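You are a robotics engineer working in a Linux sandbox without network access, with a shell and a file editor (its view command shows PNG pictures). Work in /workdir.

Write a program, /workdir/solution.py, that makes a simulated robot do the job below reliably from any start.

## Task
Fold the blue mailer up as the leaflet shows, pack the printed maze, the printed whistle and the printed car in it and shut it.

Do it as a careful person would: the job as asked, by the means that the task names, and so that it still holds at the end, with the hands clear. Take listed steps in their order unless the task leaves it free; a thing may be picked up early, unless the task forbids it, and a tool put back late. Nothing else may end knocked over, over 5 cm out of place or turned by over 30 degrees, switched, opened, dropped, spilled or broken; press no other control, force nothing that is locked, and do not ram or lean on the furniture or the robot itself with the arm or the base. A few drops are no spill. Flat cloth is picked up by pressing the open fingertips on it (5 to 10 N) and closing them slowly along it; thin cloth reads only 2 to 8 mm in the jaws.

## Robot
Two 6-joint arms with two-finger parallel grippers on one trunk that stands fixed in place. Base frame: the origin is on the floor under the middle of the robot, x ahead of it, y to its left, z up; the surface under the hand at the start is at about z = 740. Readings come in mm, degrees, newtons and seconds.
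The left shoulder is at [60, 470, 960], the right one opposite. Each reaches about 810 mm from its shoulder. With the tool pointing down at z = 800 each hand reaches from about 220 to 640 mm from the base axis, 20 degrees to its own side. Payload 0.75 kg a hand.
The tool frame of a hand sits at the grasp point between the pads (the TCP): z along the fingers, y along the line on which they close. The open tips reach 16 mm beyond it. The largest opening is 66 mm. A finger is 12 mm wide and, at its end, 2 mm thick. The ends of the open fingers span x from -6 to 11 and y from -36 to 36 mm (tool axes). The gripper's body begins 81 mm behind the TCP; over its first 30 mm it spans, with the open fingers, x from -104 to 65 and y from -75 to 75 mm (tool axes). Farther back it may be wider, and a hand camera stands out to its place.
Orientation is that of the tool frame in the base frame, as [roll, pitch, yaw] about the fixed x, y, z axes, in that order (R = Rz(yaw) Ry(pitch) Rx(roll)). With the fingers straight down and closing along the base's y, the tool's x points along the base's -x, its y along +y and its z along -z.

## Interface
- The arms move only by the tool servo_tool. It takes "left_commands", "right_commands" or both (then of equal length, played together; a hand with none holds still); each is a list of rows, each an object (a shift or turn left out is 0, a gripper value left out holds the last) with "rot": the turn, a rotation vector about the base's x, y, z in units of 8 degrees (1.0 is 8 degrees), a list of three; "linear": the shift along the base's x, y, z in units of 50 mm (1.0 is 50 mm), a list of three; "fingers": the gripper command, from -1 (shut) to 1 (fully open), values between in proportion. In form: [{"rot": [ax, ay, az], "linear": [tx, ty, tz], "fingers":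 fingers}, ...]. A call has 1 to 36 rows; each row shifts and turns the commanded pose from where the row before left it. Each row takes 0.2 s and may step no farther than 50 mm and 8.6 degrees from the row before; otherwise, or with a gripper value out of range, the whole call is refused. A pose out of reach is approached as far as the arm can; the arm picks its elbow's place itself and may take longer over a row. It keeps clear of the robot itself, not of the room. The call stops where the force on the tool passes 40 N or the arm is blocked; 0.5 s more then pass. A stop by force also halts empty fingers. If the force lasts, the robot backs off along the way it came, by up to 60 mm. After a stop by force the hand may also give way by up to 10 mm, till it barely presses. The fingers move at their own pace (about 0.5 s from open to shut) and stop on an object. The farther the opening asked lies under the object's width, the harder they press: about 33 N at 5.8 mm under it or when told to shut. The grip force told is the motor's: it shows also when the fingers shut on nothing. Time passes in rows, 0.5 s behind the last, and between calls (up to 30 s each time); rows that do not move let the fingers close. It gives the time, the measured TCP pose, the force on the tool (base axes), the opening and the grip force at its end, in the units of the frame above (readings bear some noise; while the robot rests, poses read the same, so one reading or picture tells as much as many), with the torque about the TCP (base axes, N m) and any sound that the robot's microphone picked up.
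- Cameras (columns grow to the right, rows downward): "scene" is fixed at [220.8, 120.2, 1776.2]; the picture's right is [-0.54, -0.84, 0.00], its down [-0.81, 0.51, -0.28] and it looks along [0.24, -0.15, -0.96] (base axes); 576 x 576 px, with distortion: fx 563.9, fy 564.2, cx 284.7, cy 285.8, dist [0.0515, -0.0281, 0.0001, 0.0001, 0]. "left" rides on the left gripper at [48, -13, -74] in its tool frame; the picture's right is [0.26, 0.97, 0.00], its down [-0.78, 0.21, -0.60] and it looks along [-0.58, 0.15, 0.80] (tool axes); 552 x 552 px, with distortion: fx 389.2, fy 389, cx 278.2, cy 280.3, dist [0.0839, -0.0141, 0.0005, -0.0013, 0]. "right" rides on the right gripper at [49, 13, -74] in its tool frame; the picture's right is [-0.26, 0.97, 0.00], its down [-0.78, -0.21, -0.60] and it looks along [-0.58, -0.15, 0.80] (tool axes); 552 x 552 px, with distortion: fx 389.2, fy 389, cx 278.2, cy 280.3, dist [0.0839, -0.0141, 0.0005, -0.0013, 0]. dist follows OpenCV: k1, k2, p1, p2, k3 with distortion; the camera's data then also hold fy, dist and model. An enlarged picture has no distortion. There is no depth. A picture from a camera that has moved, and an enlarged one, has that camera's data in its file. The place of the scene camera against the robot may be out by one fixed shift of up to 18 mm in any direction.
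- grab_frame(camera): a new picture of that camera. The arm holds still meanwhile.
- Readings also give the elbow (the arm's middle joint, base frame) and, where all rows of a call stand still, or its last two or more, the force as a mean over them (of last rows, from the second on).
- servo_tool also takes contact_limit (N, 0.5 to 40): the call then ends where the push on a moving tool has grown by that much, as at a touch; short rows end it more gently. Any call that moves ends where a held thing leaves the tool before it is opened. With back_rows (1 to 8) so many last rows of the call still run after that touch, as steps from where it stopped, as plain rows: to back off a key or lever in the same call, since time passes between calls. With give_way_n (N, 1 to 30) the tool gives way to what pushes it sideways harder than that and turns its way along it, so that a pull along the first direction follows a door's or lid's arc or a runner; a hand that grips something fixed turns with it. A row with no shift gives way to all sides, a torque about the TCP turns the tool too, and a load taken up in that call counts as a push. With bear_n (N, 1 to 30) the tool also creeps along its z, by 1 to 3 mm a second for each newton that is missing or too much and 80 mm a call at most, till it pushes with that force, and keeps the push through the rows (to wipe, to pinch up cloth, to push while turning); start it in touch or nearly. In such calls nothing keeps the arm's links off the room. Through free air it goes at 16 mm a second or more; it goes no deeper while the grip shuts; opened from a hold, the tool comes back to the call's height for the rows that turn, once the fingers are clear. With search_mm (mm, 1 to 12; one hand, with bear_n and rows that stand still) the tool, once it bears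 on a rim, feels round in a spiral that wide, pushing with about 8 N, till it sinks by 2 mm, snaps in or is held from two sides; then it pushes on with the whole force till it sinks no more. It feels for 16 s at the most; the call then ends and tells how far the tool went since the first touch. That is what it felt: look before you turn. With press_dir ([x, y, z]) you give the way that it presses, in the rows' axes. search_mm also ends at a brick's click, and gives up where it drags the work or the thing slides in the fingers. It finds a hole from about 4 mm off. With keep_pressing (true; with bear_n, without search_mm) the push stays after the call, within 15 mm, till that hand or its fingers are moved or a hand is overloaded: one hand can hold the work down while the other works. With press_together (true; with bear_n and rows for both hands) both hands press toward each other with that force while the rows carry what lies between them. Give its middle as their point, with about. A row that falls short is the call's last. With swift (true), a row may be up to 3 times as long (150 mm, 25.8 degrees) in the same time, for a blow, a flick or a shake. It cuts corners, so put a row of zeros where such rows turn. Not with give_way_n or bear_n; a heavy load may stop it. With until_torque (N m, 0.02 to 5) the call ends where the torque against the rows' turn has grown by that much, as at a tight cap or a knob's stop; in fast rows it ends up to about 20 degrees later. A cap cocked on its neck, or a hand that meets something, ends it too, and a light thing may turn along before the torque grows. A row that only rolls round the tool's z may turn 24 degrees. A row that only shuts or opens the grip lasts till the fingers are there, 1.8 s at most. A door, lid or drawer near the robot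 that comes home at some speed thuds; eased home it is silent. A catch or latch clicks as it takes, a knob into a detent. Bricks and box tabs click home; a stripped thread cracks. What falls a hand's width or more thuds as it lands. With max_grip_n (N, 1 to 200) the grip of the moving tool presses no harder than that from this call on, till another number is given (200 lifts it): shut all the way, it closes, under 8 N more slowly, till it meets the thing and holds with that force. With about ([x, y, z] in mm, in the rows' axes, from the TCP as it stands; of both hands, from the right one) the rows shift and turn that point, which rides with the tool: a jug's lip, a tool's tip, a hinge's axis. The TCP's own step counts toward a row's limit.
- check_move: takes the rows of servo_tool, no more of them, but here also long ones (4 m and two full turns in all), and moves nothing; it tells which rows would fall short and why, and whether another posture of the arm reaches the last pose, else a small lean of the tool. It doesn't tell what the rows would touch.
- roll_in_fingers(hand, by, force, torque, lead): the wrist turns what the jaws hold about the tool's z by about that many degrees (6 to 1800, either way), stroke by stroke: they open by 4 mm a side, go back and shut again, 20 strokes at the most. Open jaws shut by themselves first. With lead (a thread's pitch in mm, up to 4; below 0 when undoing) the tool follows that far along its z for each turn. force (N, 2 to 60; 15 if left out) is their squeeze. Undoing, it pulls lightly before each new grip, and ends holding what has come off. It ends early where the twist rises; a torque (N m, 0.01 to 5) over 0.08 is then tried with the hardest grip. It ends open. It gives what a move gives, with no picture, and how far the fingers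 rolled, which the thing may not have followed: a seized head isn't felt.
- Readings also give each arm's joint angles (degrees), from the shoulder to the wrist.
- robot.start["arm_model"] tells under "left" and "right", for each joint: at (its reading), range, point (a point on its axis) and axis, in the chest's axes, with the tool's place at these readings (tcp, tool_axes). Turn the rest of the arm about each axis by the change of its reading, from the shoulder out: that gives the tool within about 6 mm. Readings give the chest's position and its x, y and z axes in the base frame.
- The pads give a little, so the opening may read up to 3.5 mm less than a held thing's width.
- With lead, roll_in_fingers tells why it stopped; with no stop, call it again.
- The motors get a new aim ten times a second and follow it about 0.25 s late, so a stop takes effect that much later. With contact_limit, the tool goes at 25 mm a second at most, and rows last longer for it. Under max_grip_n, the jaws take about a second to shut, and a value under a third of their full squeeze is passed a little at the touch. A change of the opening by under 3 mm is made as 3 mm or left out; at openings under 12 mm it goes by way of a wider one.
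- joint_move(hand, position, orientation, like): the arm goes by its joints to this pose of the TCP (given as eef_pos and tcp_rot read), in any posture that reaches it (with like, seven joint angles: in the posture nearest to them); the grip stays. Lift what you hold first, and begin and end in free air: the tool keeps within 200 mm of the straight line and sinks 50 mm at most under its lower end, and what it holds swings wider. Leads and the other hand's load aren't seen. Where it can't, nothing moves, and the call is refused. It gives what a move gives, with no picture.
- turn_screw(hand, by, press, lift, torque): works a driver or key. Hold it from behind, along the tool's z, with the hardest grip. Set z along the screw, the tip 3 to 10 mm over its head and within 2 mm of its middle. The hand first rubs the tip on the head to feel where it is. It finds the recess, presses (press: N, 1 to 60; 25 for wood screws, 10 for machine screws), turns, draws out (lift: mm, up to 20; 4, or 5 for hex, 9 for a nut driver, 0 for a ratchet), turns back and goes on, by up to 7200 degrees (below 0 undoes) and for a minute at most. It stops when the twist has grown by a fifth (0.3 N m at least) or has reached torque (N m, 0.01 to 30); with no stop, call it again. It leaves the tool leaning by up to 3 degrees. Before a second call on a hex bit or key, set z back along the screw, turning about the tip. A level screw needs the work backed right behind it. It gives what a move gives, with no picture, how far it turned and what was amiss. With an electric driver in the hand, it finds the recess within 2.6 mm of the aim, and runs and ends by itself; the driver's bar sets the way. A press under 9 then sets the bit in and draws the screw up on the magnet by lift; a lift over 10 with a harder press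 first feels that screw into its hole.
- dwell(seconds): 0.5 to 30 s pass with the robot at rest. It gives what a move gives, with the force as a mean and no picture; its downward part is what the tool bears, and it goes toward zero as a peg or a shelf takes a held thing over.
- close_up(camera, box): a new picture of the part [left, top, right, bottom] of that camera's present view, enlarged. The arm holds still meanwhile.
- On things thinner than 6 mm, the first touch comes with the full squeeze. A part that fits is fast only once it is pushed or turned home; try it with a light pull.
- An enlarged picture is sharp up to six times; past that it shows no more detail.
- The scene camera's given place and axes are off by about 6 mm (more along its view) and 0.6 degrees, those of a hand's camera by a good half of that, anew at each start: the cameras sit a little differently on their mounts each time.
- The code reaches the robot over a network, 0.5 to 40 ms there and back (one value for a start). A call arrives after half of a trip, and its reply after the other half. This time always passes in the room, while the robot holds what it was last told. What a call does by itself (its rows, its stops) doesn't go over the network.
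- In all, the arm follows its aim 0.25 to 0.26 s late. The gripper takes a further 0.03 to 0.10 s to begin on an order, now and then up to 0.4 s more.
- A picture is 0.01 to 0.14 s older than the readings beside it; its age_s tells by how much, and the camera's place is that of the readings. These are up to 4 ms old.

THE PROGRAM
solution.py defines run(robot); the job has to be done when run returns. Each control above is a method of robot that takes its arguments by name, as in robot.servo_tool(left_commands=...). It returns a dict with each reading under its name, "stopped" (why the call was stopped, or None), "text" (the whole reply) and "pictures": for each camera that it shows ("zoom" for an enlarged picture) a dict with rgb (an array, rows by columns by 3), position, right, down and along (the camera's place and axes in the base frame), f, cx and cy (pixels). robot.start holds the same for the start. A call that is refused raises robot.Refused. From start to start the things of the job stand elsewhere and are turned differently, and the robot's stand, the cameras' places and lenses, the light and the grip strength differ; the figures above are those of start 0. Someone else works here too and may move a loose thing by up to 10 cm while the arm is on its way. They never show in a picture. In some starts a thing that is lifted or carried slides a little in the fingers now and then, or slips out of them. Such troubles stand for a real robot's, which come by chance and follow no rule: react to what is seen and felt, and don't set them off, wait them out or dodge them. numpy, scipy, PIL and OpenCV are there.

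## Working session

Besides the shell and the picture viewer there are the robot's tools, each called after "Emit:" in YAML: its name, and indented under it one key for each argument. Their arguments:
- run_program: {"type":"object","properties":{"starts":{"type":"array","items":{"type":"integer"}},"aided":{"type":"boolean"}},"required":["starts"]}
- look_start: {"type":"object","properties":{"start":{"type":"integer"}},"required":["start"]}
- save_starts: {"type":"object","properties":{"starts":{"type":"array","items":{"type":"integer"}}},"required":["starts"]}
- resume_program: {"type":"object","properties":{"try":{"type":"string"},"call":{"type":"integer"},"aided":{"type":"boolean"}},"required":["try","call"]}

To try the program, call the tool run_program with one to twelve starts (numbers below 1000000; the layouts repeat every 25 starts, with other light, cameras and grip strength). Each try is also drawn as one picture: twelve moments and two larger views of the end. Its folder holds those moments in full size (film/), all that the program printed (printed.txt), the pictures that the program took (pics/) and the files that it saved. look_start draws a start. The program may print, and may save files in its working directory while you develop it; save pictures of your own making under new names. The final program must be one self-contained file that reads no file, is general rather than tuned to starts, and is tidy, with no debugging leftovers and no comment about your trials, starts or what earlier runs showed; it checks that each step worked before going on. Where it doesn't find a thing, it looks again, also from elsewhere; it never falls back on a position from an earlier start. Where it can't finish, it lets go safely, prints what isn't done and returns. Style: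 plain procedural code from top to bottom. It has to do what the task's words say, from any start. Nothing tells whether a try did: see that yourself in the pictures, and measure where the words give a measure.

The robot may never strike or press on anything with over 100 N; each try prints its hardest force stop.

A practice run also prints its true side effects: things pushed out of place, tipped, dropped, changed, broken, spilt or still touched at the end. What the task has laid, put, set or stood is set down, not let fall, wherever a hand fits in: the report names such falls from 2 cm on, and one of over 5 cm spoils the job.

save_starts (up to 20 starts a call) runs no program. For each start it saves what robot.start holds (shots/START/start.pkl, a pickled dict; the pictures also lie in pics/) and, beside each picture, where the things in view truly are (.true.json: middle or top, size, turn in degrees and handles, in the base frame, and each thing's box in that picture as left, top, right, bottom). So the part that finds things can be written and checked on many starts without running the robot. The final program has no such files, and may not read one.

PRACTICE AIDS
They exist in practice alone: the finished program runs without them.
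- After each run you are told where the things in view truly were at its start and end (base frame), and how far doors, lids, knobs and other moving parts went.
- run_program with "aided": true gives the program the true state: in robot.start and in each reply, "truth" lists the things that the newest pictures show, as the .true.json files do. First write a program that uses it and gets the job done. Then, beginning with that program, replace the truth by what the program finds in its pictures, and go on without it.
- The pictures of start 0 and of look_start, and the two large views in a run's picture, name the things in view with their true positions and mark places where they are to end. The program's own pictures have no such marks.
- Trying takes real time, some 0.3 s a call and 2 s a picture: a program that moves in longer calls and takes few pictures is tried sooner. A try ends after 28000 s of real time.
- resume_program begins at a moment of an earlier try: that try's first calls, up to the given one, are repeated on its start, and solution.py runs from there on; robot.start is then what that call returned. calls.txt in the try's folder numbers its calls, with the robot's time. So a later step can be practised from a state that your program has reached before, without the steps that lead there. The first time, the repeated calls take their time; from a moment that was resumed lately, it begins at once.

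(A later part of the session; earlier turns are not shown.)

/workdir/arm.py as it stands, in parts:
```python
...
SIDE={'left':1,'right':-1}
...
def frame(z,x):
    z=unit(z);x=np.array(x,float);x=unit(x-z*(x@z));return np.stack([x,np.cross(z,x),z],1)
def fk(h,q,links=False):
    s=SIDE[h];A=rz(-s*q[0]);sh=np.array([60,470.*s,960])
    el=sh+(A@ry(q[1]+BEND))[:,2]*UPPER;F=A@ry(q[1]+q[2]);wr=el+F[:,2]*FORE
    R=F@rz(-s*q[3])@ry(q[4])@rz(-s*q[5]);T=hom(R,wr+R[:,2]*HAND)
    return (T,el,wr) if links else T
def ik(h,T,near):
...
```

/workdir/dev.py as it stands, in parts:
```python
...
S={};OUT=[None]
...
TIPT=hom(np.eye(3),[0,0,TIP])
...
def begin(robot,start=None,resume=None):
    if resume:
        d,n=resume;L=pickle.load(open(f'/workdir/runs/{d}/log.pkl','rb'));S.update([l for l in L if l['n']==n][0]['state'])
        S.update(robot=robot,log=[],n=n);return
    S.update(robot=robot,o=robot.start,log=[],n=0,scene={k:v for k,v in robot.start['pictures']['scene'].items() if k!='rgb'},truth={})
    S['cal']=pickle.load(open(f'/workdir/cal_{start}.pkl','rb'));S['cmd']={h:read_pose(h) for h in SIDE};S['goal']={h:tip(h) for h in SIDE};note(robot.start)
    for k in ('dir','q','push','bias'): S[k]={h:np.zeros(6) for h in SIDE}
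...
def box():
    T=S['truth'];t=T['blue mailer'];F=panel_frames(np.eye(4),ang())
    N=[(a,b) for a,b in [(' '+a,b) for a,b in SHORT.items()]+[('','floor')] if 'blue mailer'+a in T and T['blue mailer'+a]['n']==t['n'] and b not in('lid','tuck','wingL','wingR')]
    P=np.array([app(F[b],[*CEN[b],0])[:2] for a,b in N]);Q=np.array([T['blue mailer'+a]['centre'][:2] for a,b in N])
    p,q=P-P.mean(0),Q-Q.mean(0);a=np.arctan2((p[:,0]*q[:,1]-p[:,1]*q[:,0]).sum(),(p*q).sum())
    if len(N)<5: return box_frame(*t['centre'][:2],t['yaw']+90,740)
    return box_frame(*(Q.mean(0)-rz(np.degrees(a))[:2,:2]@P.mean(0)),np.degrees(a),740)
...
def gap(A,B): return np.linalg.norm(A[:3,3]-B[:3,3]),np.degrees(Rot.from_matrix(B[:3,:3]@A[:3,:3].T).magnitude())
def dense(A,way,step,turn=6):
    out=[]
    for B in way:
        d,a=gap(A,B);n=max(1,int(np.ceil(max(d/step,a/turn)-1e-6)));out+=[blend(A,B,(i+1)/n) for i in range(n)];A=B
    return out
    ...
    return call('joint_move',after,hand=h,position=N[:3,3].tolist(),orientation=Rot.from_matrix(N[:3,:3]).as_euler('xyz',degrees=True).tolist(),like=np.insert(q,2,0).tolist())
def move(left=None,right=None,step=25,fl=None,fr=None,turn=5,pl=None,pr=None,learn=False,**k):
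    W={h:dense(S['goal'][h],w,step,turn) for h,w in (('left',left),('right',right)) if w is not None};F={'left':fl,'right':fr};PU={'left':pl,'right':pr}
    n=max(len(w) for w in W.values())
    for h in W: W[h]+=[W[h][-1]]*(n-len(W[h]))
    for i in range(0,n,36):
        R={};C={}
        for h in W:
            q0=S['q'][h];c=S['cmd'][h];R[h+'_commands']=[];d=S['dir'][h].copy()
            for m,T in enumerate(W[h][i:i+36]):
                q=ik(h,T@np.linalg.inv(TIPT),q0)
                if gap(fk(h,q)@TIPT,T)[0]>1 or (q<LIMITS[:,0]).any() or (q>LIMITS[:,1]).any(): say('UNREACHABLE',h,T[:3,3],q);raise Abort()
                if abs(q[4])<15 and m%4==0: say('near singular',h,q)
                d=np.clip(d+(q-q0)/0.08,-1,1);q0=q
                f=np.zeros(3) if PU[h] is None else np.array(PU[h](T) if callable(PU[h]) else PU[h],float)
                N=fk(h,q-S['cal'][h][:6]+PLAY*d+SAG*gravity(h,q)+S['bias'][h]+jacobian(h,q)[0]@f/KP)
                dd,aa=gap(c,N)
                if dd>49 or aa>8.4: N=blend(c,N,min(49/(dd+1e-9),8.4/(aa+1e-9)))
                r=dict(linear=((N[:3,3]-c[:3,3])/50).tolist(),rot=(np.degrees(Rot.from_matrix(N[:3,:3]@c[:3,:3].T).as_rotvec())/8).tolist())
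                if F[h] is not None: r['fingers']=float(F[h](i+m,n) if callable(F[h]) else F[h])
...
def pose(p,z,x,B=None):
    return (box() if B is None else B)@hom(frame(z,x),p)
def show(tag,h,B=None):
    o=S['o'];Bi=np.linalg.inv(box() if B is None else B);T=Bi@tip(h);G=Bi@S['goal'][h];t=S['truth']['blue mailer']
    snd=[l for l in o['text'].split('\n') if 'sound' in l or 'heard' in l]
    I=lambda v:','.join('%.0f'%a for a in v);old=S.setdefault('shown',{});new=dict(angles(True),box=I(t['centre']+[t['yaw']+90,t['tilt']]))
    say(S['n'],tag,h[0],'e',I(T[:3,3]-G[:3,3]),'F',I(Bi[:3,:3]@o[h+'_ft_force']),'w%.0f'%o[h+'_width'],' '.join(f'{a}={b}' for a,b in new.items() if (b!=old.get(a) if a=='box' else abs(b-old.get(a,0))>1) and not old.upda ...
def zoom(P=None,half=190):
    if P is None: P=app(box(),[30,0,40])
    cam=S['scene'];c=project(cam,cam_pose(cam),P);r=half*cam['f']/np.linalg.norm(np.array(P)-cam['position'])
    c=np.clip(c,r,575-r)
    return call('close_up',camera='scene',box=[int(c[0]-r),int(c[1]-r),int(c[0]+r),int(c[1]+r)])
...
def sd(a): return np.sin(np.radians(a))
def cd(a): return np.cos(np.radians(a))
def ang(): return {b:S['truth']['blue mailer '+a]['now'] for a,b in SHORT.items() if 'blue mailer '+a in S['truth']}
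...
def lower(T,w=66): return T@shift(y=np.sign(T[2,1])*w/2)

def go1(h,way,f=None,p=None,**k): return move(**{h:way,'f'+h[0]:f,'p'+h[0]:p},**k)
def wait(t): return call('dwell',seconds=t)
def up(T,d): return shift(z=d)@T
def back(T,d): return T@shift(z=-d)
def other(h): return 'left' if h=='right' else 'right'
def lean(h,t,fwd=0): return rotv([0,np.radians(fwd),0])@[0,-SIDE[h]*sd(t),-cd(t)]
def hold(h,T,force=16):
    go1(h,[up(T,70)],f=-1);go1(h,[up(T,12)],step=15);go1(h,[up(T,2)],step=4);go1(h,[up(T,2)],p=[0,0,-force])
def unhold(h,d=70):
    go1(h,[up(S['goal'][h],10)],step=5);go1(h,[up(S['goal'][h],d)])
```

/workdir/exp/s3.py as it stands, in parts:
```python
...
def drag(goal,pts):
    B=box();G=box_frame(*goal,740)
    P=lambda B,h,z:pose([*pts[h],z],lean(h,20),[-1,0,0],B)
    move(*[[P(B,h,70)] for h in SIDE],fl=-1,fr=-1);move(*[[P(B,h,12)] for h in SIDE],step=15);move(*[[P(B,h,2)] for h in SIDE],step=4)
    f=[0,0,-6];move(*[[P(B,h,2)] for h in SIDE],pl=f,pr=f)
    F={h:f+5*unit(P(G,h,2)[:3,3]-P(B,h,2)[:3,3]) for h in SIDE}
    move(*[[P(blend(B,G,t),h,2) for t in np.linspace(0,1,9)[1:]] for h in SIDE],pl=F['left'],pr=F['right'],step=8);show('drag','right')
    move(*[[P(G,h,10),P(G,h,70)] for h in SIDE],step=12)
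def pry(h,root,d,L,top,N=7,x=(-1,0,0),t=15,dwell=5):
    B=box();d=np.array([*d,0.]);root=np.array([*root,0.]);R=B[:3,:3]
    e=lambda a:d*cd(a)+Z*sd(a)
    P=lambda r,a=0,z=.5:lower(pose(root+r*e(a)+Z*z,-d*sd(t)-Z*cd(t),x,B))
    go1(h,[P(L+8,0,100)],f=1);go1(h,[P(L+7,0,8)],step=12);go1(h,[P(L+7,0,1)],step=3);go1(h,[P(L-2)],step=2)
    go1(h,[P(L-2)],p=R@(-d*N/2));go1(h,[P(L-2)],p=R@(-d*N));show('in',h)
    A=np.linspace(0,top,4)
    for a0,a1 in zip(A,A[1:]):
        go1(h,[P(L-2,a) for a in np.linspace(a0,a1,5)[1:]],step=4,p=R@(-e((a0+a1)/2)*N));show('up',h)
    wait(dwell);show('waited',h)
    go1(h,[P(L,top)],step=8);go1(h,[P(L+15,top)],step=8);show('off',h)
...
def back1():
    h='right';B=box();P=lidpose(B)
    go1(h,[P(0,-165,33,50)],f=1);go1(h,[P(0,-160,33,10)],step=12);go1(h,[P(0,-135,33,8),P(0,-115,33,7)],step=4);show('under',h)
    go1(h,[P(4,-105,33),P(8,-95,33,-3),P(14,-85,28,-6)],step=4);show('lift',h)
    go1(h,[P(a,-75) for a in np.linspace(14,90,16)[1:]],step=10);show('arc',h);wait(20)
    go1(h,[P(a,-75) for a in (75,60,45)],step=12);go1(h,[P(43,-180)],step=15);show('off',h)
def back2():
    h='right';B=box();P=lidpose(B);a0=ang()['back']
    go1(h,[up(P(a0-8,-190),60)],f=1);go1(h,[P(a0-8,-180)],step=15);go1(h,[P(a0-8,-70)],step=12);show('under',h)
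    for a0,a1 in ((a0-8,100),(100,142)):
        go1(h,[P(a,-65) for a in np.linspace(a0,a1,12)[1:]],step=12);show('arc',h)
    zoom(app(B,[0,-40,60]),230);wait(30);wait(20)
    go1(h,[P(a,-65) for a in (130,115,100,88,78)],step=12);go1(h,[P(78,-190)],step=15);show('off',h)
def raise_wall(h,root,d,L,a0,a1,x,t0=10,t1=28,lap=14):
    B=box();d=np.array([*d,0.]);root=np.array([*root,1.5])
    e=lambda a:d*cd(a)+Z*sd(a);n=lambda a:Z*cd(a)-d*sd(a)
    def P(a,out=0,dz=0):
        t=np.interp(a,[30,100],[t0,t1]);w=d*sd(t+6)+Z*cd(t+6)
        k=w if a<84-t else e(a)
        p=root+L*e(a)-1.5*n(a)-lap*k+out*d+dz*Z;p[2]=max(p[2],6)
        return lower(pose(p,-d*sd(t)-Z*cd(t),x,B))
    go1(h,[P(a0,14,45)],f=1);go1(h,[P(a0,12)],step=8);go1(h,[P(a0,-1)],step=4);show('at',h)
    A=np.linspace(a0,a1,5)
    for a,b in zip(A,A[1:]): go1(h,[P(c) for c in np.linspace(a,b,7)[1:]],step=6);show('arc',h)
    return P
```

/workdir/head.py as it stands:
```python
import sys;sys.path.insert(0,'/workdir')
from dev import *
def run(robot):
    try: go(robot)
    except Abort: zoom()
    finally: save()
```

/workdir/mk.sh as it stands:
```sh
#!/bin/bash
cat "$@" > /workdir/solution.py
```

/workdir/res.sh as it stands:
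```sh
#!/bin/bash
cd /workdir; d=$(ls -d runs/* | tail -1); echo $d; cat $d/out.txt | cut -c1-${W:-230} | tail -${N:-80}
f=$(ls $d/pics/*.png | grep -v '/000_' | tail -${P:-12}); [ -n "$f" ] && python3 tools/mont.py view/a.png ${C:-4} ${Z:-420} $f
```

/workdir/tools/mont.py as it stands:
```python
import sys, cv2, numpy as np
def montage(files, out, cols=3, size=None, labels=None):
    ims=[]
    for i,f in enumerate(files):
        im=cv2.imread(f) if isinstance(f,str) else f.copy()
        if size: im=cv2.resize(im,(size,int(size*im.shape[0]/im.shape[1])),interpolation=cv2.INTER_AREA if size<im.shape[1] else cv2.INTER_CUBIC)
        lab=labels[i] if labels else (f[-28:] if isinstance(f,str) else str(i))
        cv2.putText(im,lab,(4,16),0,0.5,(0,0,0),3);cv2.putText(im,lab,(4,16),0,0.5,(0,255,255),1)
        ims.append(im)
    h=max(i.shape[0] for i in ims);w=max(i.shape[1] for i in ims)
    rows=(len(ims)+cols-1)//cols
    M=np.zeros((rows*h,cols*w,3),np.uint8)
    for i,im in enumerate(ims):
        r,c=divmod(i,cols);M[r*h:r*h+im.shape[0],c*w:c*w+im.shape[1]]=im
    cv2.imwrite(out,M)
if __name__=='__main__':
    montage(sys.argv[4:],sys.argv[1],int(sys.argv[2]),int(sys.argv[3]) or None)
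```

View /workdir/view/a.png

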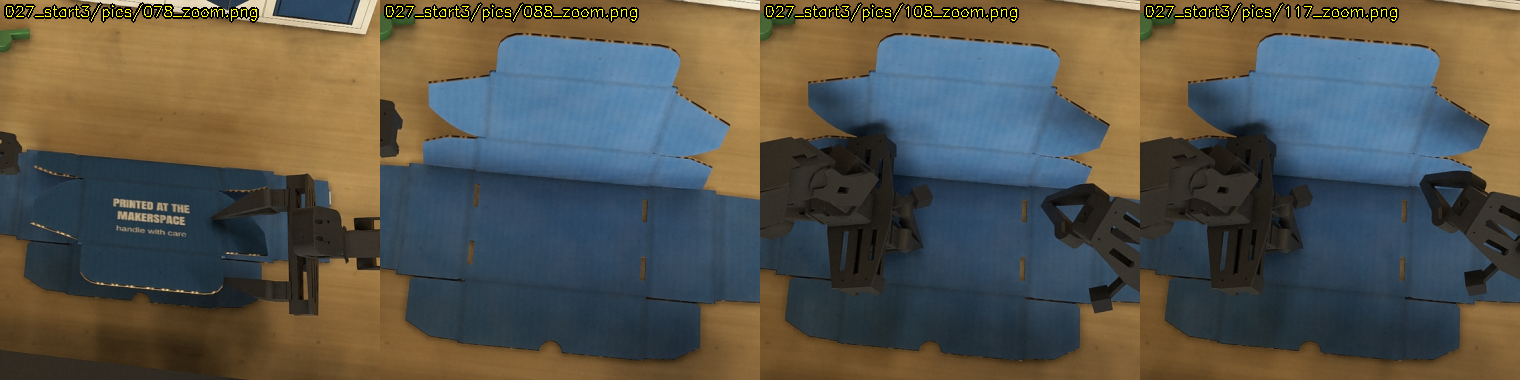

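```bash
cd /workdir; python3 - <<'E'
s=open('dev.py').read()
s=s.replace("def move(left=None,right=None,step=25,fl=None,fr=None,turn=5,pl=None,pr=None,learn=False,**k):\n    W={h:dense(S['goal'][h],w,step,turn) for",
"""def ikp(h,T): return ik(h,T@np.linalg.inv(TIPT),np.array([0,0,0,0,1000,0]))
def jdense(h,way,step,turn):
    out=[];q=S['q'][h]
    for T in way:
        r=ikp(h,T);P=[fk(h,q+t*(r-q))@TIPT for t in np.linspace(0,1,13)];g=np.array([gap(a,b) for a,b in zip(P,P[1:])]).max(0)*12
        n=max(1,int(np.ceil(max(g[0]/step,g[1]/turn,abs(r-q).max()/9))));out+=[fk(h,q+(i+1)/n*(r-q))@TIPT for i in range(n)];q=r
    return out
def move(left=None,right=None,step=25,fl=None,fr=None,turn=5,pl=None,pr=None,learn=False,joint=False,**k):
    W={h:jdense(h,w,30,6) if joint else dense(S['goal'][h],w,step,turn) for""")
s=s.replace("q=ik(h,T@np.linalg.inv(TIPT),q0)\n","q=ikp(h,T)\n")
s=s.replace("go1(h,[up(T,70)],f=-1);","go1(h,[up(T,70)],f=-1,joint=True);")
s+='''
def fly(h,T,f=None): return go1(h,[T],f=f,joint=True)
def park(h,f=None): return fly(h,hom(frame([0,0,-1],[-1,0,0]),[380,330*SIDE[h],930]),f)
'''
open('dev.py','w').write(s)
s=open('exp/s3.py').read()
s=s.replace("go1(h,[P(L+8,0,100)],f=1)","fly(h,P(L+8,0,70),1)").replace("go1(h,[P(0,-165,33,50)],f=1)","fly(h,P(0,-165,33,50),1)").replace("go1(h,[up(P(a0-8,-190),60)],f=1)","fly(h,up(P(a0-8,-190),60),1)")
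s=s.replace("move(*[[P(B,h,70)] for h in SIDE],fl=-1,fr=-1)","move(*[[P(B,h,70)] for h in SIDE],fl=-1,fr=-1,joint=True)")
open('exp/s3.py','w').write(s)
E
cat > exp/e17.py <<'E'
def go(robot):
    begin(robot,resume=('027_start3',70))
    pry('right',(-59,-35),(-1,0),65,42,x=(0,1,0),t=9);zoom()
    P=raise_wall('right',(-59,-35),(-1,0),65,ang()['front'],60,(0,1,0));zoom()
E
./mk.sh head.py exp/s3.py exp/e17.py
```

```text
(no output)
```

Emit:
resume_program:
  try: "027_start3"
  call: 70
  aided: true

```text
start 3: the program ran to its end; ended at 229 s after 22 calls; force stops 0; side effects: order box is still touched; picture: runs/028_start3/film.png
truly, at the start (base frame, mm): blue mailer middle [325.0, -43.0, 741.0], turned -85.0 degrees; printed maze middle [397.0, 268.0, 748.0], turned -177.0 degrees; blue mailer inside top [329.0, -43.0, 743.0], turned -85.0 degrees; printed whistle middle [603.0, 107.0, 748.0], turned -79.0 degrees; printed car middle [510.0, 215.0, 749.0], turned -163.0 degrees; blue mailer back wall middle [417.0, -36.0, 741.0], turned to -0.0 degrees (shut 90.0, open 0.0); blue mailer right outer wall middle [336.0, -169.0, 741.0], turned to -0.0 degrees (shut 90.0, open 0.0); blue mailer front wall middle [234.0, -51.0, 741.0], turned to 0.0 degrees (shut 90.0, open 0.0); blue mailer right back ear middle [425.0, -152.0, 741.0], turned to 0.0 degrees (shut 90.0, open 0.0); blue mailer left outer wall middle [315.0, 82.0, 741.0], turned to -0.0 degrees (shut 90.0, open 0.0); blue mailer right wall top middle [339.0, -205.0, 741.0], turned to 0.0 degrees (shut 90.0, open 0.0); blue mailer left back ear middle [406.0, 80.0, 741.0], turned to 0.0 degrees (shut 90.0, open 0.0); blue mailer right front ear middle [245.0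, -167.0, 741.0], turned to -0.0 degrees (shut 90.0, open 0.0); blue mailer lid middle [506.0, -29.0, 741.0], turned to -0.0 degrees (shut 90.0, open 0.0); blue mailer left front ear middle [226.0, 65.0, 741.0], turned to -0.0 degrees (shut 90.0, open 0.0); blue mailer right lid wing middle [515.0, -134.0, 741.0], turned to 0.0 degrees (shut 90.0, open 0.0)
truly, at the end (base frame, mm): blue mailer middle [393.0, -91.0, 741.0], turned -87.0 degrees; printed maze middle [397.0, 268.0, 748.0], turned -177.0 degrees; blue mailer inside top [397.0, -91.0, 743.0], turned -87.0 degrees; printed whistle middle [603.0, 107.0, 748.0], turned -79.0 degrees; printed car middle [510.0, 215.0, 749.0], turned -163.0 degrees; blue mailer front wall middle [302.0, -97.0, 742.0], turned to 0.1 degrees (shut 90.0, open 0.0); blue mailer back wall middle [457.0, -88.0, 774.0], turned to 81.6 degrees (shut 90.0, open 0.0); blue mailer left outer wall middle [385.0, 34.0, 742.0], turned to 0.0 degrees (shut 90.0, open 0.0); blue mailer right front ear middle [310.0, -213.0, 742.0], turned to 0.0 degrees (shut 90.0, open 0.0); blue mailer left front ear middle [296.0, 19.0, 742.0], turned to 0.2 degrees (shut 90.0, open 0.0); blue mailer left back ear middle [450.0, 28.0, 772.0], turned to -1.1 degrees (shut 90.0, open 0.0); blue mailer right outer wall middle [401.0, -217.0, 742.0], turned to 0.1 degrees (shut 90.0, open 0.0); blue mailer left wall top middle [383.0, 70.0, 742.0], turned to -0.1 degrees (shut 90.0, open 0.0); blue mailer lid middle [469.0, -87.0, 863.0], turned to 1.2 degrees (shut 90.0, open 0.0); blue mailer right back ear middle [464.0, -204.0, 772.0], turned to -1.1 degrees (shut 90.0, open 0.0); blue mailer right wall top middle [403.0, -253.0, 742.0], turned to 0.6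 degrees (shut 90.0, open 0.0)
truly, parts that move: blue mailer back wall turns from 90 (shut) to 0 (open) degrees: -0 at the start, -0 to 98.2 on the way, 81.6 at the end; blue mailer right outer wall turns from 90 (shut) to 0 (open) degrees: -0 at the start, -0 to 0.2 on the way, 0.1 at the end; blue mailer front wall turns from 90 (shut) to 0 (open) degrees: 0 at the start, 0 to 11.1 on the way, 0.1 at the end; blue mailer right back ear turns from 90 (shut) to 0 (open) degrees: 0 at the start, -1.1 to 0.1 on the way, -1.1 at the end; blue mailer left outer wall turns from 90 (shut) to 0 (open) degrees: -0 at the start, -0.1 to -0 on the way, 0 at the end; blue mailer right wall top turns from 90 (shut) to 0 (open) degrees: 0 at the start, 0 to 0.8 on the way, 0.6 at the end; blue mailer left back ear turns from 90 (shut) to 0 (open) degrees: 0 at the start, -10.4 to 0.1 on the way, -1.1 at the end; blue mailer right front ear turns from 90 (shut) to 0 (open) degrees: -0 at the start, -0 to -0 on the way, 0 at the end
```

```bash
cd /workdir; C=4 Z=380 ./res.sh
```

```text
runs/028_start3
77 in r e 2,-2,1 F -11,-4,2 w66 back=81 lid=1 box=392,-92,741,3,0
78 up r e 2,-3,-1 F -7,0,-9 w66 front=11 box=393,-92,741,3,0
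79 up r e 11,-5,2 F -2,-1,-6 w66 front=0
80 up r e 7,-6,-1 F -1,-1,-6 w66 
81 waited r e 9,-5,1 F -0,2,-5 w66 
83 off r e -2,-2,0 F 6,7,-5 w66 
87 at r e -2,-1,2 F -5,-7,2 w66 
88 arc r e -2,-1,1 F -6,-7,2 w66 box=393,-91,741,3,0
89 arc r e -1,-1,1 F -2,-0,-6 w66 
90 arc r e -2,-3,0 F 6,8,-5 w66 
91 arc r e -2,-2,1 F 0,-1,-6 w66 
```

View /workdir/view/a.png

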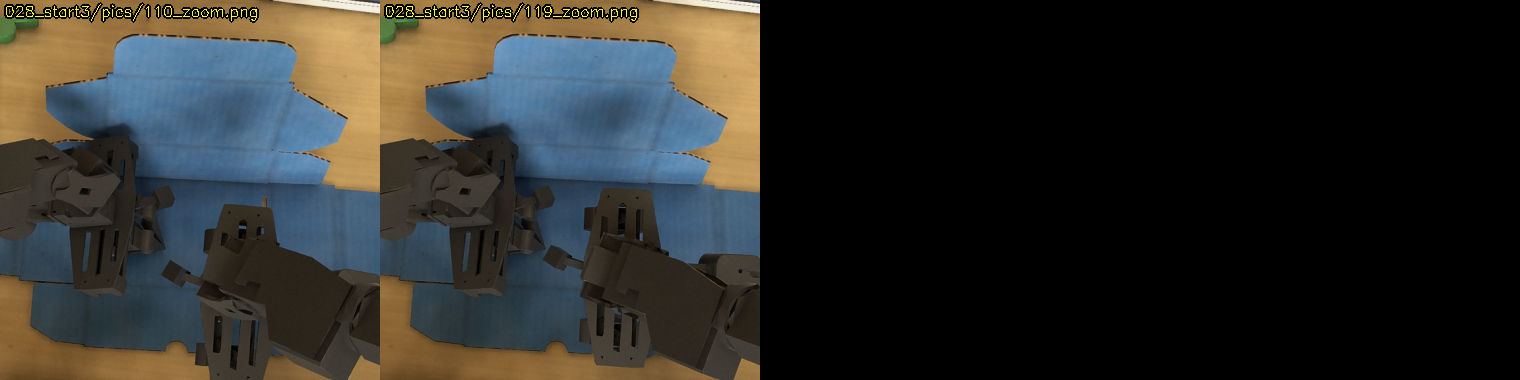

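```bash
cd /workdir; cat >> exp/s3.py <<'E'
def pry2(h,root,d,L,top,N=7,x=(-1,0,0),t=15,H=25,c=.5,dwell=3,quiet=False):
    B=box();d=np.array([*d,0.]);root=np.array([*root,0.]);R=B[:3,:3];g=other(h);G=S['goal'][g]
    e=lambda a:d*cd(a)+Z*sd(a)
    P=lambda r,a=0,z=.5:lower(pose(root+r*e(a)+Z*z,-d*sd(t)-Z*cd(t),x,B))
    fly(h,P(L+8,0,50),1);go1(h,[P(L+7,0,8)],step=12);go1(h,[P(L+7,0,1)],step=3);go1(h,[P(L-2)],step=2)
    for k in (.5,1): move(**{h:[P(L-2)],g:[G],'p'+h[0]:R@(-d*N*k),'p'+g[0]:R@(d*N*k*c-Z*H)})
    show('in N=%g H=%g c=%g t=%g'%(N,H,c,t),h)
    A=np.linspace(0,top,5)
    for a0,a1 in zip(A,A[1:]):
        go1(h,[P(L-2,a) for a in np.linspace(a0,a1,5)[1:]],step=4,p=R@(-e((a0+a1)/2)*N));show('up',h)
    wait(dwell)
    move(**{h:[P(L,top)],g:[G],'p'+g[0]:-Z*H},step=8);go1(h,[P(L+15,top)],step=8);show('off',h)
E
cat > exp/e17.py <<'E'
def go(robot):
    begin(robot,resume=('027_start3',70))
    for N,H,c,t in ((7,25,.5,9),(10,25,.5,9),(14,28,.5,9)):
        go1('left',[up(S['goal']['left'],12)],step=6)
        T=pose([-20,12,2],lean('left',30),[0,-1,0]);go1('left',[up(T,10)],step=8);go1('left',[T],step=4);go1('left',[T],p=-Z*H)
        pry2('right',(-59,-25),(-1,0),65,42,N,(0,1,0),t,H,c)
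        if ang()['front']>5: break
    zoom()
E
./mk.sh head.py exp/s3.py exp/e17.py
```

```text
(no output)
```

Emit:
resume_program:
  try: "027_start3"
  call: 70
  aided: true

```text
start 3: the program ran to its end; ended at 221 s after 19 calls; force stops 0; side effects: order box is still touched; picture: runs/029_start3/film.png
truly, at the start (base frame, mm): blue mailer middle [325.0, -43.0, 741.0], turned -85.0 degrees; printed maze middle [397.0, 268.0, 748.0], turned -177.0 degrees; blue mailer inside top [329.0, -43.0, 743.0], turned -85.0 degrees; printed whistle middle [603.0, 107.0, 748.0], turned -79.0 degrees; printed car middle [510.0, 215.0, 749.0], turned -163.0 degrees; blue mailer back wall middle [417.0, -36.0, 741.0], turned to -0.0 degrees (shut 90.0, open 0.0); blue mailer right outer wall middle [336.0, -169.0, 741.0], turned to -0.0 degrees (shut 90.0, open 0.0); blue mailer front wall middle [234.0, -51.0, 741.0], turned to 0.0 degrees (shut 90.0, open 0.0); blue mailer right back ear middle [425.0, -152.0, 741.0], turned to 0.0 degrees (shut 90.0, open 0.0); blue mailer left outer wall middle [315.0, 82.0, 741.0], turned to -0.0 degrees (shut 90.0, open 0.0); blue mailer right wall top middle [339.0, -205.0, 741.0], turned to 0.0 degrees (shut 90.0, open 0.0); blue mailer left back ear middle [406.0, 80.0, 741.0], turned to 0.0 degrees (shut 90.0, open 0.0); blue mailer right front ear middle [245.0, -167.0, 741.0], turned to -0.0 degrees (shut 90.0, open 0.0); blue mailer lid middle [506.0, -29.0, 741.0], turned to -0.0 degrees (shut 90.0, open 0.0); blue mailer left front ear middle [226.0, 65.0, 741.0], turned to -0.0 degrees (shut 90.0, open 0.0); blue mailer right lid wing middle [515.0, -134.0, 741.0], turned to 0.0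 degrees (shut 90.0, open 0.0)
truly, at the end (base frame, mm): blue mailer middle [388.0, -91.0, 741.0], turned -89.0 degrees; printed maze middle [397.0, 268.0, 748.0], turned -177.0 degrees; blue mailer inside top [392.0, -91.0, 743.0], turned -89.0 degrees; printed whistle middle [603.0, 107.0, 748.0], turned -79.0 degrees; printed car middle [510.0, 215.0, 749.0], turned -163.0 degrees; blue mailer front wall middle [298.0, -93.0, 751.0], turned to 16.6 degrees (shut 90.0, open 0.0); blue mailer back wall middle [452.0, -90.0, 774.0], turned to 81.5 degrees (shut 90.0, open 0.0); blue mailer right front ear middle [302.0, -209.0, 750.0], turned to 0.0 degrees (shut 90.0, open 0.0); blue mailer left outer wall middle [385.0, 35.0, 742.0], turned to 0.1 degrees (shut 90.0, open 0.0); blue mailer left front ear middle [297.0, 23.0, 750.0], turned to 0.2 degrees (shut 90.0, open 0.0); blue mailer left back ear middle [449.0, 27.0, 772.0], turned to -1.1 degrees (shut 90.0, open 0.0); blue mailer lid middle [464.0, -89.0, 863.0], turned to 1.2 degrees (shut 90.0, open 0.0); blue mailer right outer wall middle [391.0, -217.0, 741.0], turned to 0.0 degrees (shut 90.0, open 0.0); blue mailer left wall top middle [384.0, 71.0, 742.0], turned to -0.1 degrees (shut 90.0, open 0.0); blue mailer right back ear middle [455.0, -206.0, 772.0], turned to -1.1 degrees (shut 90.0, open 0.0); blue mailer left lid wing middle [462.0, 17.0, 863.0], turned to 0.1 degrees (shut 90.0, open 0.0)
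truly, parts that move: blue mailer back wall turns from 90 (shut) to 0 (open) degrees: -0 at the start, -0 to 81.8 on the way, 81.5 at the end; blue mailer right outer wall turns from 90 (shut) to 0 (open) degrees: -0 at the start, -0 to -0 on the way, 0 at the end; blue mailer front wall turns from 90 (shut) to 0 (open) degrees: 0 at the start, 0 to 38.8 on the way, 16.6 at the end; blue mailer right back ear turns from 90 (shut) to 0 (open) degrees: 0 at the start, -1.1 to 0 on the way, -1.1 at the end; blue mailer left outer wall turns from 90 (shut) to 0 (open) degrees: -0 at the start, -0 to 0.1 on the way, 0.1 at the end; blue mailer right wall top turns from 90 (shut) to 0 (open) degrees: 0 at the start, 0 to 0.6 on the way, 0.6 at the end; blue mailer left back ear turns from 90 (shut) to 0 (open) degrees: 0 at the start, -1.1 to 0 on the way, -1.1 at the end; blue mailer right front ear turns from 90 (shut) to 0 (open) degrees: -0 at the start, -0 to -0 on the way, 0 at the end
```

```bash
cd /workdir; C=4 Z=380 ./res.sh
```

```text
runs/029_start3
81 in N=7 H=25 c=0.5 t=9 r e -2,1,1 F -14,-4,4 w66 back=81 lid=1 box=388,-91,741,1,0
82 up r e -2,1,-1 F -11,1,-8 w66 front=7
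83 up r e -4,1,-3 F -13,0,-8 w66 front=16
84 up r e -5,1,-3 F -12,-0,-6 w66 front=26
85 up r e -5,1,-2 F -14,-1,-2 w66 front=37
88 off r e -2,-1,-0 F 6,7,-5 w66 front=16
```

```bash
cd /workdir
cat >> exp/s3.py <<'E'
def ear(h,e,top=142,dwell=20,el=33,z=19,r=42):
    s=SIDE[h];B=box();name='ear'+('B' if e>0 else 'F')+h[0].upper();w='back' if e>0 else 'front'
    def P(a,out=0):
        az=np.interp(a,[0,60,140],[20,5,-15]);hinge=np.array([e*(59+z*cd(ang0)),s*89.8,z]);rad=np.array([-e*sd(a),s*cd(a),0]);n=np.array([e*cd(a),s*sd(a),0])
        return pose(hinge+r*rad+(4+out)*n,[-e*sd(az)*cd(el),-s*cd(az)*cd(el),-sd(el)],-Z,B)
    ang0=ang()[w]
    fly(h,up(back(P(0,14),70),20),-1);go1(h,[P(0,14)],step=12)
    A=[0,35,70,105,top]
    for a,b in zip(A,A[1:]):
        go1(h,[P(c) for c in np.linspace(a,b,6)[1:]],step=6);show('ear%d'%b,h)
        if b in(70,top): zoom(app(B,[e*40,s*90,40]),150)
    wait(dwell);go1(h,[P(a) for a in (125,110,95,80)],step=8);go1(h,[back(P(80),90)],step=15);show('off',h)
E
cat > exp/e17.py <<'E'
def go(robot):
    begin(robot,resume=('029_start3',88));h='right'
    P=raise_wall(h,(-59,-25),(-1,0),65,ang()['front'],85,(0,1,0));go1(h,[P(a) for a in (70,55,40,33)],step=8);show('back',h)
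    unhold('left',110);hold('left',pose([0,205,0],lean('left',15),[-1,0,0]),16)
    for a,b in ((33,90),(90,120),(120,143)):go1(h,[P(c) for c in np.linspace(a,b,9)[1:]],step=6);show('arc',h)
    zoom();wait(30);wait(20);go1(h,[P(a) for a in (130,115,100,88,76)],step=8);go1(h,[up(P(74),50)],step=12);show('off',h);park(h,-1)
    ear(h,1);ear(h,-1);park(h);zoom()
E
./mk.sh head.py exp/s3.py exp/e17.py
```

```text
(no output)
```

Emit:
resume_program:
  try: "029_start3"
  call: 88
  aided: true

```text
start 3: the program ran to its end; ended at 248 s after 16 calls; force stops 0; side effects: order box front is still touched; order box left inner is still touched; picture: runs/030_start3/film.png
truly, at the start (base frame, mm): blue mailer middle [325.0, -43.0, 741.0], turned -85.0 degrees; printed maze middle [397.0, 268.0, 748.0], turned -177.0 degrees; blue mailer inside top [329.0, -43.0, 743.0], turned -85.0 degrees; printed whistle middle [603.0, 107.0, 748.0], turned -79.0 degrees; printed car middle [510.0, 215.0, 749.0], turned -163.0 degrees; blue mailer back wall middle [417.0, -36.0, 741.0], turned to -0.0 degrees (shut 90.0, open 0.0); blue mailer right outer wall middle [336.0, -169.0, 741.0], turned to -0.0 degrees (shut 90.0, open 0.0); blue mailer front wall middle [234.0, -51.0, 741.0], turned to 0.0 degrees (shut 90.0, open 0.0); blue mailer right back ear middle [425.0, -152.0, 741.0], turned to 0.0 degrees (shut 90.0, open 0.0); blue mailer left outer wall middle [315.0, 82.0, 741.0], turned to -0.0 degrees (shut 90.0, open 0.0); blue mailer right wall top middle [339.0, -205.0, 741.0], turned to 0.0 degrees (shut 90.0, open 0.0); blue mailer left back ear middle [406.0, 80.0, 741.0], turned to 0.0 degrees (shut 90.0, open 0.0); blue mailer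 right front ear middle [245.0, -167.0, 741.0], turned to -0.0 degrees (shut 90.0, open 0.0); blue mailer lid middle [506.0, -29.0, 741.0], turned to -0.0 degrees (shut 90.0, open 0.0); blue mailer left front ear middle [226.0, 65.0, 741.0], turned to -0.0 degrees (shut 90.0, open 0.0); blue mailer right lid wing middle [515.0, -134.0, 741.0], turned to 0.0 degrees (shut 90.0, open 0.0)
truly, at the end (base frame, mm): blue mailer middle [400.0, -87.0, 745.0], turned -85.0 degrees; printed maze middle [397.0, 268.0, 748.0], turned -177.0 degrees; blue mailer inside top [404.0, -87.0, 746.0], turned -85.0 degrees; printed whistle middle [603.0, 107.0, 748.0], turned -79.0 degrees; printed car middle [510.0, 215.0, 749.0], turned -163.0 degrees; blue mailer left inner wall middle [384.0, 109.0, 741.0], turned to 0.3 degrees (shut 90.0, open 0.0); blue mailer left wall top middle [387.0, 74.0, 741.0], turned to -0.2 degrees (shut 90.0, open 0.0); blue mailer front wall middle [329.0, -92.0, 774.0], turned to 68.0 degrees (shut 90.0, open 0.0); blue mailer left outer wall middle [390.0, 38.0, 742.0], turned to 1.7 degrees (shut 90.0, open 0.0); blue mailer right front ear middle [338.0, -208.0, 777.0], turned to 0.0 degrees (shut 90.0, open 0.0); blue mailer left back ear middle [455.0, 34.0, 772.0], turned to -1.1 degrees (shut 90.0, open 0.0); blue mailer left front ear middle [320.0, 24.0, 770.0], turned to 0.2 degrees (shut 90.0, open 0.0); blue mailer back wall middle [464.0, -81.0, 777.0], turned to 80.7 degrees (shut 90.0, open 0.0); blue mailer right outer wall middle [410.0, -213.0, 749.0], turned to 0.0 degrees (shut 90.0, open 0.0); blue mailer lid middle [477.0, -77.0, 865.0], turned to 1.0 degrees (shut 90.0, open 0.0); transfer tape middle [285.0, 230.0, 750.0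], turned -99.0 degrees
truly, parts that move: blue mailer back wall turns from 90 (shut) to 0 (open) degrees: -0 at the start, -0 to 81.8 on the way, 80.7 at the end; blue mailer right outer wall turns from 90 (shut) to 0 (open) degrees: -0 at the start, -0 to -0 on the way, 0 at the end; blue mailer front wall turns from 90 (shut) to 0 (open) degrees: 0 at the start, 0 to 76.9 on the way, 68 at the end; blue mailer right back ear turns from 90 (shut) to 0 (open) degrees: 0 at the start, -1.1 to 0 on the way, -1.1 at the end; blue mailer left outer wall turns from 90 (shut) to 0 (open) degrees: -0 at the start, -0 to 1.7 on the way, 1.7 at the end; blue mailer right wall top turns from 90 (shut) to 0 (open) degrees: 0 at the start, 0 to 0.6 on the way, 0.6 at the end; blue mailer left back ear turns from 90 (shut) to 0 (open) degrees: 0 at the start, -1.1 to 0 on the way, -1.1 at the end; blue mailer right front ear turns from 90 (shut) to 0 (open) degrees: -0 at the start, -0 to -0 on the way, 0 at the end
```

```bash
cd /workdir; C=3 Z=400 ./res.sh
```

```text
runs/030_start3
91 at r e -2,1,-0 F -4,-7,3 w66 front=16
92 arc r e -3,-0,-1 F 1,5,-7 w66 front=29
93 arc r e -7,-1,-3 F 1,5,-8 w66 front=43
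94 arc r e -5,1,-2 F 1,5,-7 w66 front=62
95 arc r e -6,2,-2 F 0,5,-3 w66 front=76
96 back r e -1,0,2 F -5,-6,3 w66 front=36
103 arc r e -5,0,-2 F -4,-2,3 w66 front=68 box=400,-87,745,5,2
UNREACHABLE right [ 361.1 -116.6  807.2] [ 59.7  26.  106.5 -37.   39.  175.8]
```

View /workdir/view/a.png

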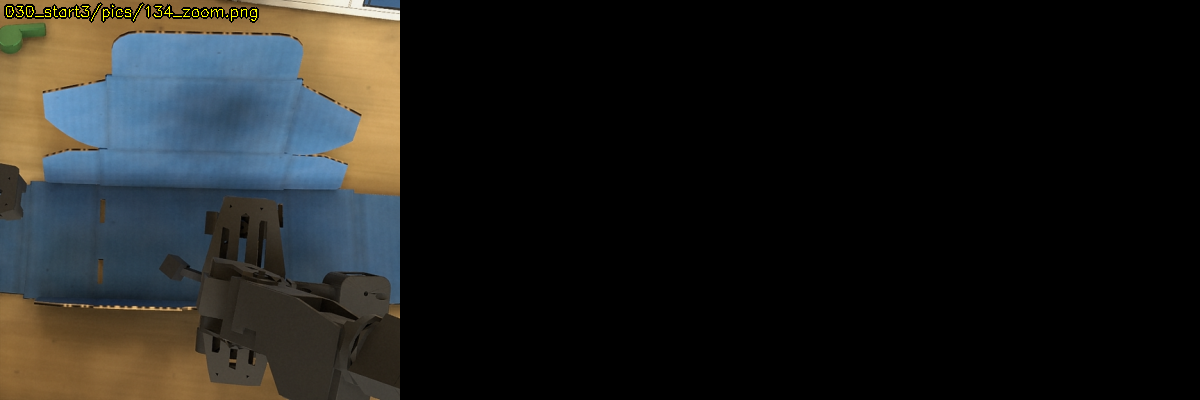

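```bash
cd /workdir; python3 - <<'E'
s=open('exp/s3.py').read()
a=s.index('def raise_wall');b=s.index('def pry2')
s=s[:a]+'''def wallpose(root,d,L,x,t0=10,t1=25,lap=14):
    B=box();d=np.array([*d,0.]);root=np.array([*root,1.5])
    e=lambda a:d*cd(a)+Z*sd(a);n=lambda a:Z*cd(a)-d*sd(a)
    def P(a,out=0,dz=0):
        t=np.interp(a,[30,100],[t0,t1]);w=d*sd(t+6)+Z*cd(t+6)
        k=w if a<84-t else e(a)
        p=root+L*e(a)-1.5*n(a)-lap*k+out*d+dz*Z;p[2]=max(p[2],6)
        return lower(pose(p,-d*sd(t)-Z*cd(t),x,B))
    return P,lambda a,f=2.5:B[:3,:3]@n(a)*f
def arc(h,P,F,A,tag='arc',step=6):
    for a,b in zip(A,A[1:]): go1(h,[P(c) for c in np.linspace(a,b,int(abs(b-a)/5)+2)[1:]],step=step,p=None if F is None else F((a+b)/2));show(tag,h)
'''+s[b:]
open('exp/s3.py','w').write(s)
E
cat > exp/e17.py <<'E'
def go(robot):
    begin(robot,resume=('029_start3',88));h='right'
    P,F=wallpose((-59,-20),(-1,0),65,(-.35,1,0));a0=ang()['front']
    go1(h,[P(a0,12)],step=8);arc(h,P,F,[a0,50,90]);arc(h,P,None,[90,33])
    unhold('left',110);hold('left',pose([25,130,0],lean('left',25),[-1,0,0]),24);show('hold','left')
    P,F=wallpose((-59,-10),(-1,0),65,(-.35,1,0));arc(h,P,F,[33,70,105,143])
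    zoom();wait(30);wait(20);arc(h,P,None,[143,76]);go1(h,[up(P(74),50)],step=12);show('off',h);park(h,-1)
    ear(h,1);ear(h,-1);park(h);zoom()
E
python3 -c "
from dev import *
for x in (-.35,0,.35): print(x,ikp('right',hom(frame([sd(25),0,-cd(25)],[x,1,0]),[390,-110,790])))
"
./mk.sh head.py exp/s3.py exp/e17.py
```

```text
-0.35 [ 56.5  31.4 100.2 -34.   39.1 153.8]
0 [ 56.5  31.4 100.2 -34.   39.1 171.4]
0.35 [  56.5   31.4  100.2  -34.    39.1 -171. ]
```

Emit:
resume_program:
  try: "029_start3"
  call: 88
  aided: true

```text
start 3: the program ran to its end; ended at 227 s after 4 calls; force stops 1, the hardest at 40 N; side effects: order box is still touched; order box front is still touched; picture: runs/031_start3/film.png
truly, at the start (base frame, mm): blue mailer middle [325.0, -43.0, 741.0], turned -85.0 degrees; printed maze middle [397.0, 268.0, 748.0], turned -177.0 degrees; blue mailer inside top [329.0, -43.0, 743.0], turned -85.0 degrees; printed whistle middle [603.0, 107.0, 748.0], turned -79.0 degrees; printed car middle [510.0, 215.0, 749.0], turned -163.0 degrees; blue mailer back wall middle [417.0, -36.0, 741.0], turned to -0.0 degrees (shut 90.0, open 0.0); blue mailer right outer wall middle [336.0, -169.0, 741.0], turned to -0.0 degrees (shut 90.0, open 0.0); blue mailer front wall middle [234.0, -51.0, 741.0], turned to 0.0 degrees (shut 90.0, open 0.0); blue mailer right back ear middle [425.0, -152.0, 741.0], turned to 0.0 degrees (shut 90.0, open 0.0); blue mailer left outer wall middle [315.0, 82.0, 741.0], turned to -0.0 degrees (shut 90.0, open 0.0); blue mailer right wall top middle [339.0, -205.0, 741.0], turned to 0.0 degrees (shut 90.0, open 0.0); blue mailer left back ear middle [406.0, 80.0, 741.0], turned to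 0.0 degrees (shut 90.0, open 0.0); blue mailer right front ear middle [245.0, -167.0, 741.0], turned to -0.0 degrees (shut 90.0, open 0.0); blue mailer lid middle [506.0, -29.0, 741.0], turned to -0.0 degrees (shut 90.0, open 0.0); blue mailer left front ear middle [226.0, 65.0, 741.0], turned to -0.0 degrees (shut 90.0, open 0.0); blue mailer right lid wing middle [515.0, -134.0, 741.0], turned to 0.0 degrees (shut 90.0, open 0.0)
truly, at the end (base frame, mm): blue mailer middle [394.0, -89.0, 742.0], turned -88.0 degrees; printed maze middle [397.0, 268.0, 748.0], turned -177.0 degrees; blue mailer inside top [398.0, -89.0, 743.0], turned -88.0 degrees; printed whistle middle [603.0, 107.0, 748.0], turned -79.0 degrees; printed car middle [510.0, 215.0, 749.0], turned -163.0 degrees; blue mailer front wall middle [311.0, -92.0, 764.0], turned to 41.6 degrees (shut 90.0, open 0.0); blue mailer back wall middle [460.0, -87.0, 774.0], turned to 78.9 degrees (shut 90.0, open 0.0); blue mailer left outer wall middle [390.0, 37.0, 742.0], turned to 0.2 degrees (shut 90.0, open 0.0); blue mailer left front ear middle [308.0, 24.0, 763.0], turned to 0.2 degrees (shut 90.0, open 0.0); blue mailer right front ear middle [316.0, -208.0, 763.0], turned to 0.0 degrees (shut 90.0, open 0.0); blue mailer left back ear middle [456.0, 30.0, 772.0], turned to -1.1 degrees (shut 90.0, open 0.0); blue mailer right outer wall middle [399.0, -215.0, 742.0], turned to 0.0 degrees (shut 90.0, open 0.0); blue mailer left wall top middle [389.0, 73.0, 742.0], turned to -0.2 degrees (shut 90.0, open 0.0); blue mailer lid middle [477.0, -86.0, 862.0], turned to 0.5 degrees (shut 90.0, open 0.0); blue mailer right back ear middle [464.0, -203.0, 772.0], turned to -1.1 degrees (shut 90.0, open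 0.0); blue mailer left lid wing middle [473.0, 20.0, 862.0], turned to 0.1 degrees (shut 90.0, open 0.0)
truly, parts that move: blue mailer back wall turns from 90 (shut) to 0 (open) degrees: -0 at the start, -0 to 81.5 on the way, 78.9 at the end; blue mailer right outer wall turns from 90 (shut) to 0 (open) degrees: -0 at the start, -0 to -0 on the way, 0 at the end; blue mailer front wall turns from 90 (shut) to 0 (open) degrees: 0 at the start, 0 to 41.7 on the way, 41.6 at the end; blue mailer right back ear turns from 90 (shut) to 0 (open) degrees: 0 at the start, -1.1 to 0 on the way, -1.1 at the end; blue mailer left outer wall turns from 90 (shut) to 0 (open) degrees: -0 at the start, -0 to 0.2 on the way, 0.2 at the end; blue mailer right wall top turns from 90 (shut) to 0 (open) degrees: 0 at the start, 0 to 0 on the way, 0 at the end; blue mailer left back ear turns from 90 (shut) to 0 (open) degrees: 0 at the start, -1.1 to 0 on the way, -1.1 at the end; blue mailer right front ear turns from 90 (shut) to 0 (open) degrees: -0 at the start, -0 to -0 on the way, 0 at the end
```

```bash
cd /workdir; C=3 Z=400 ./res.sh
```

```text
runs/031_start3
90 arc r e -10,2,-6 F -9,2,-11 w65 front=40 box=389,-91,741,1,0
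STOP stopped in row 3 (left hand): the force on the tool passed its limit at 40 N (the readings are from after the stop) (hand on the other arm); the commanded pose is now the measured one
```

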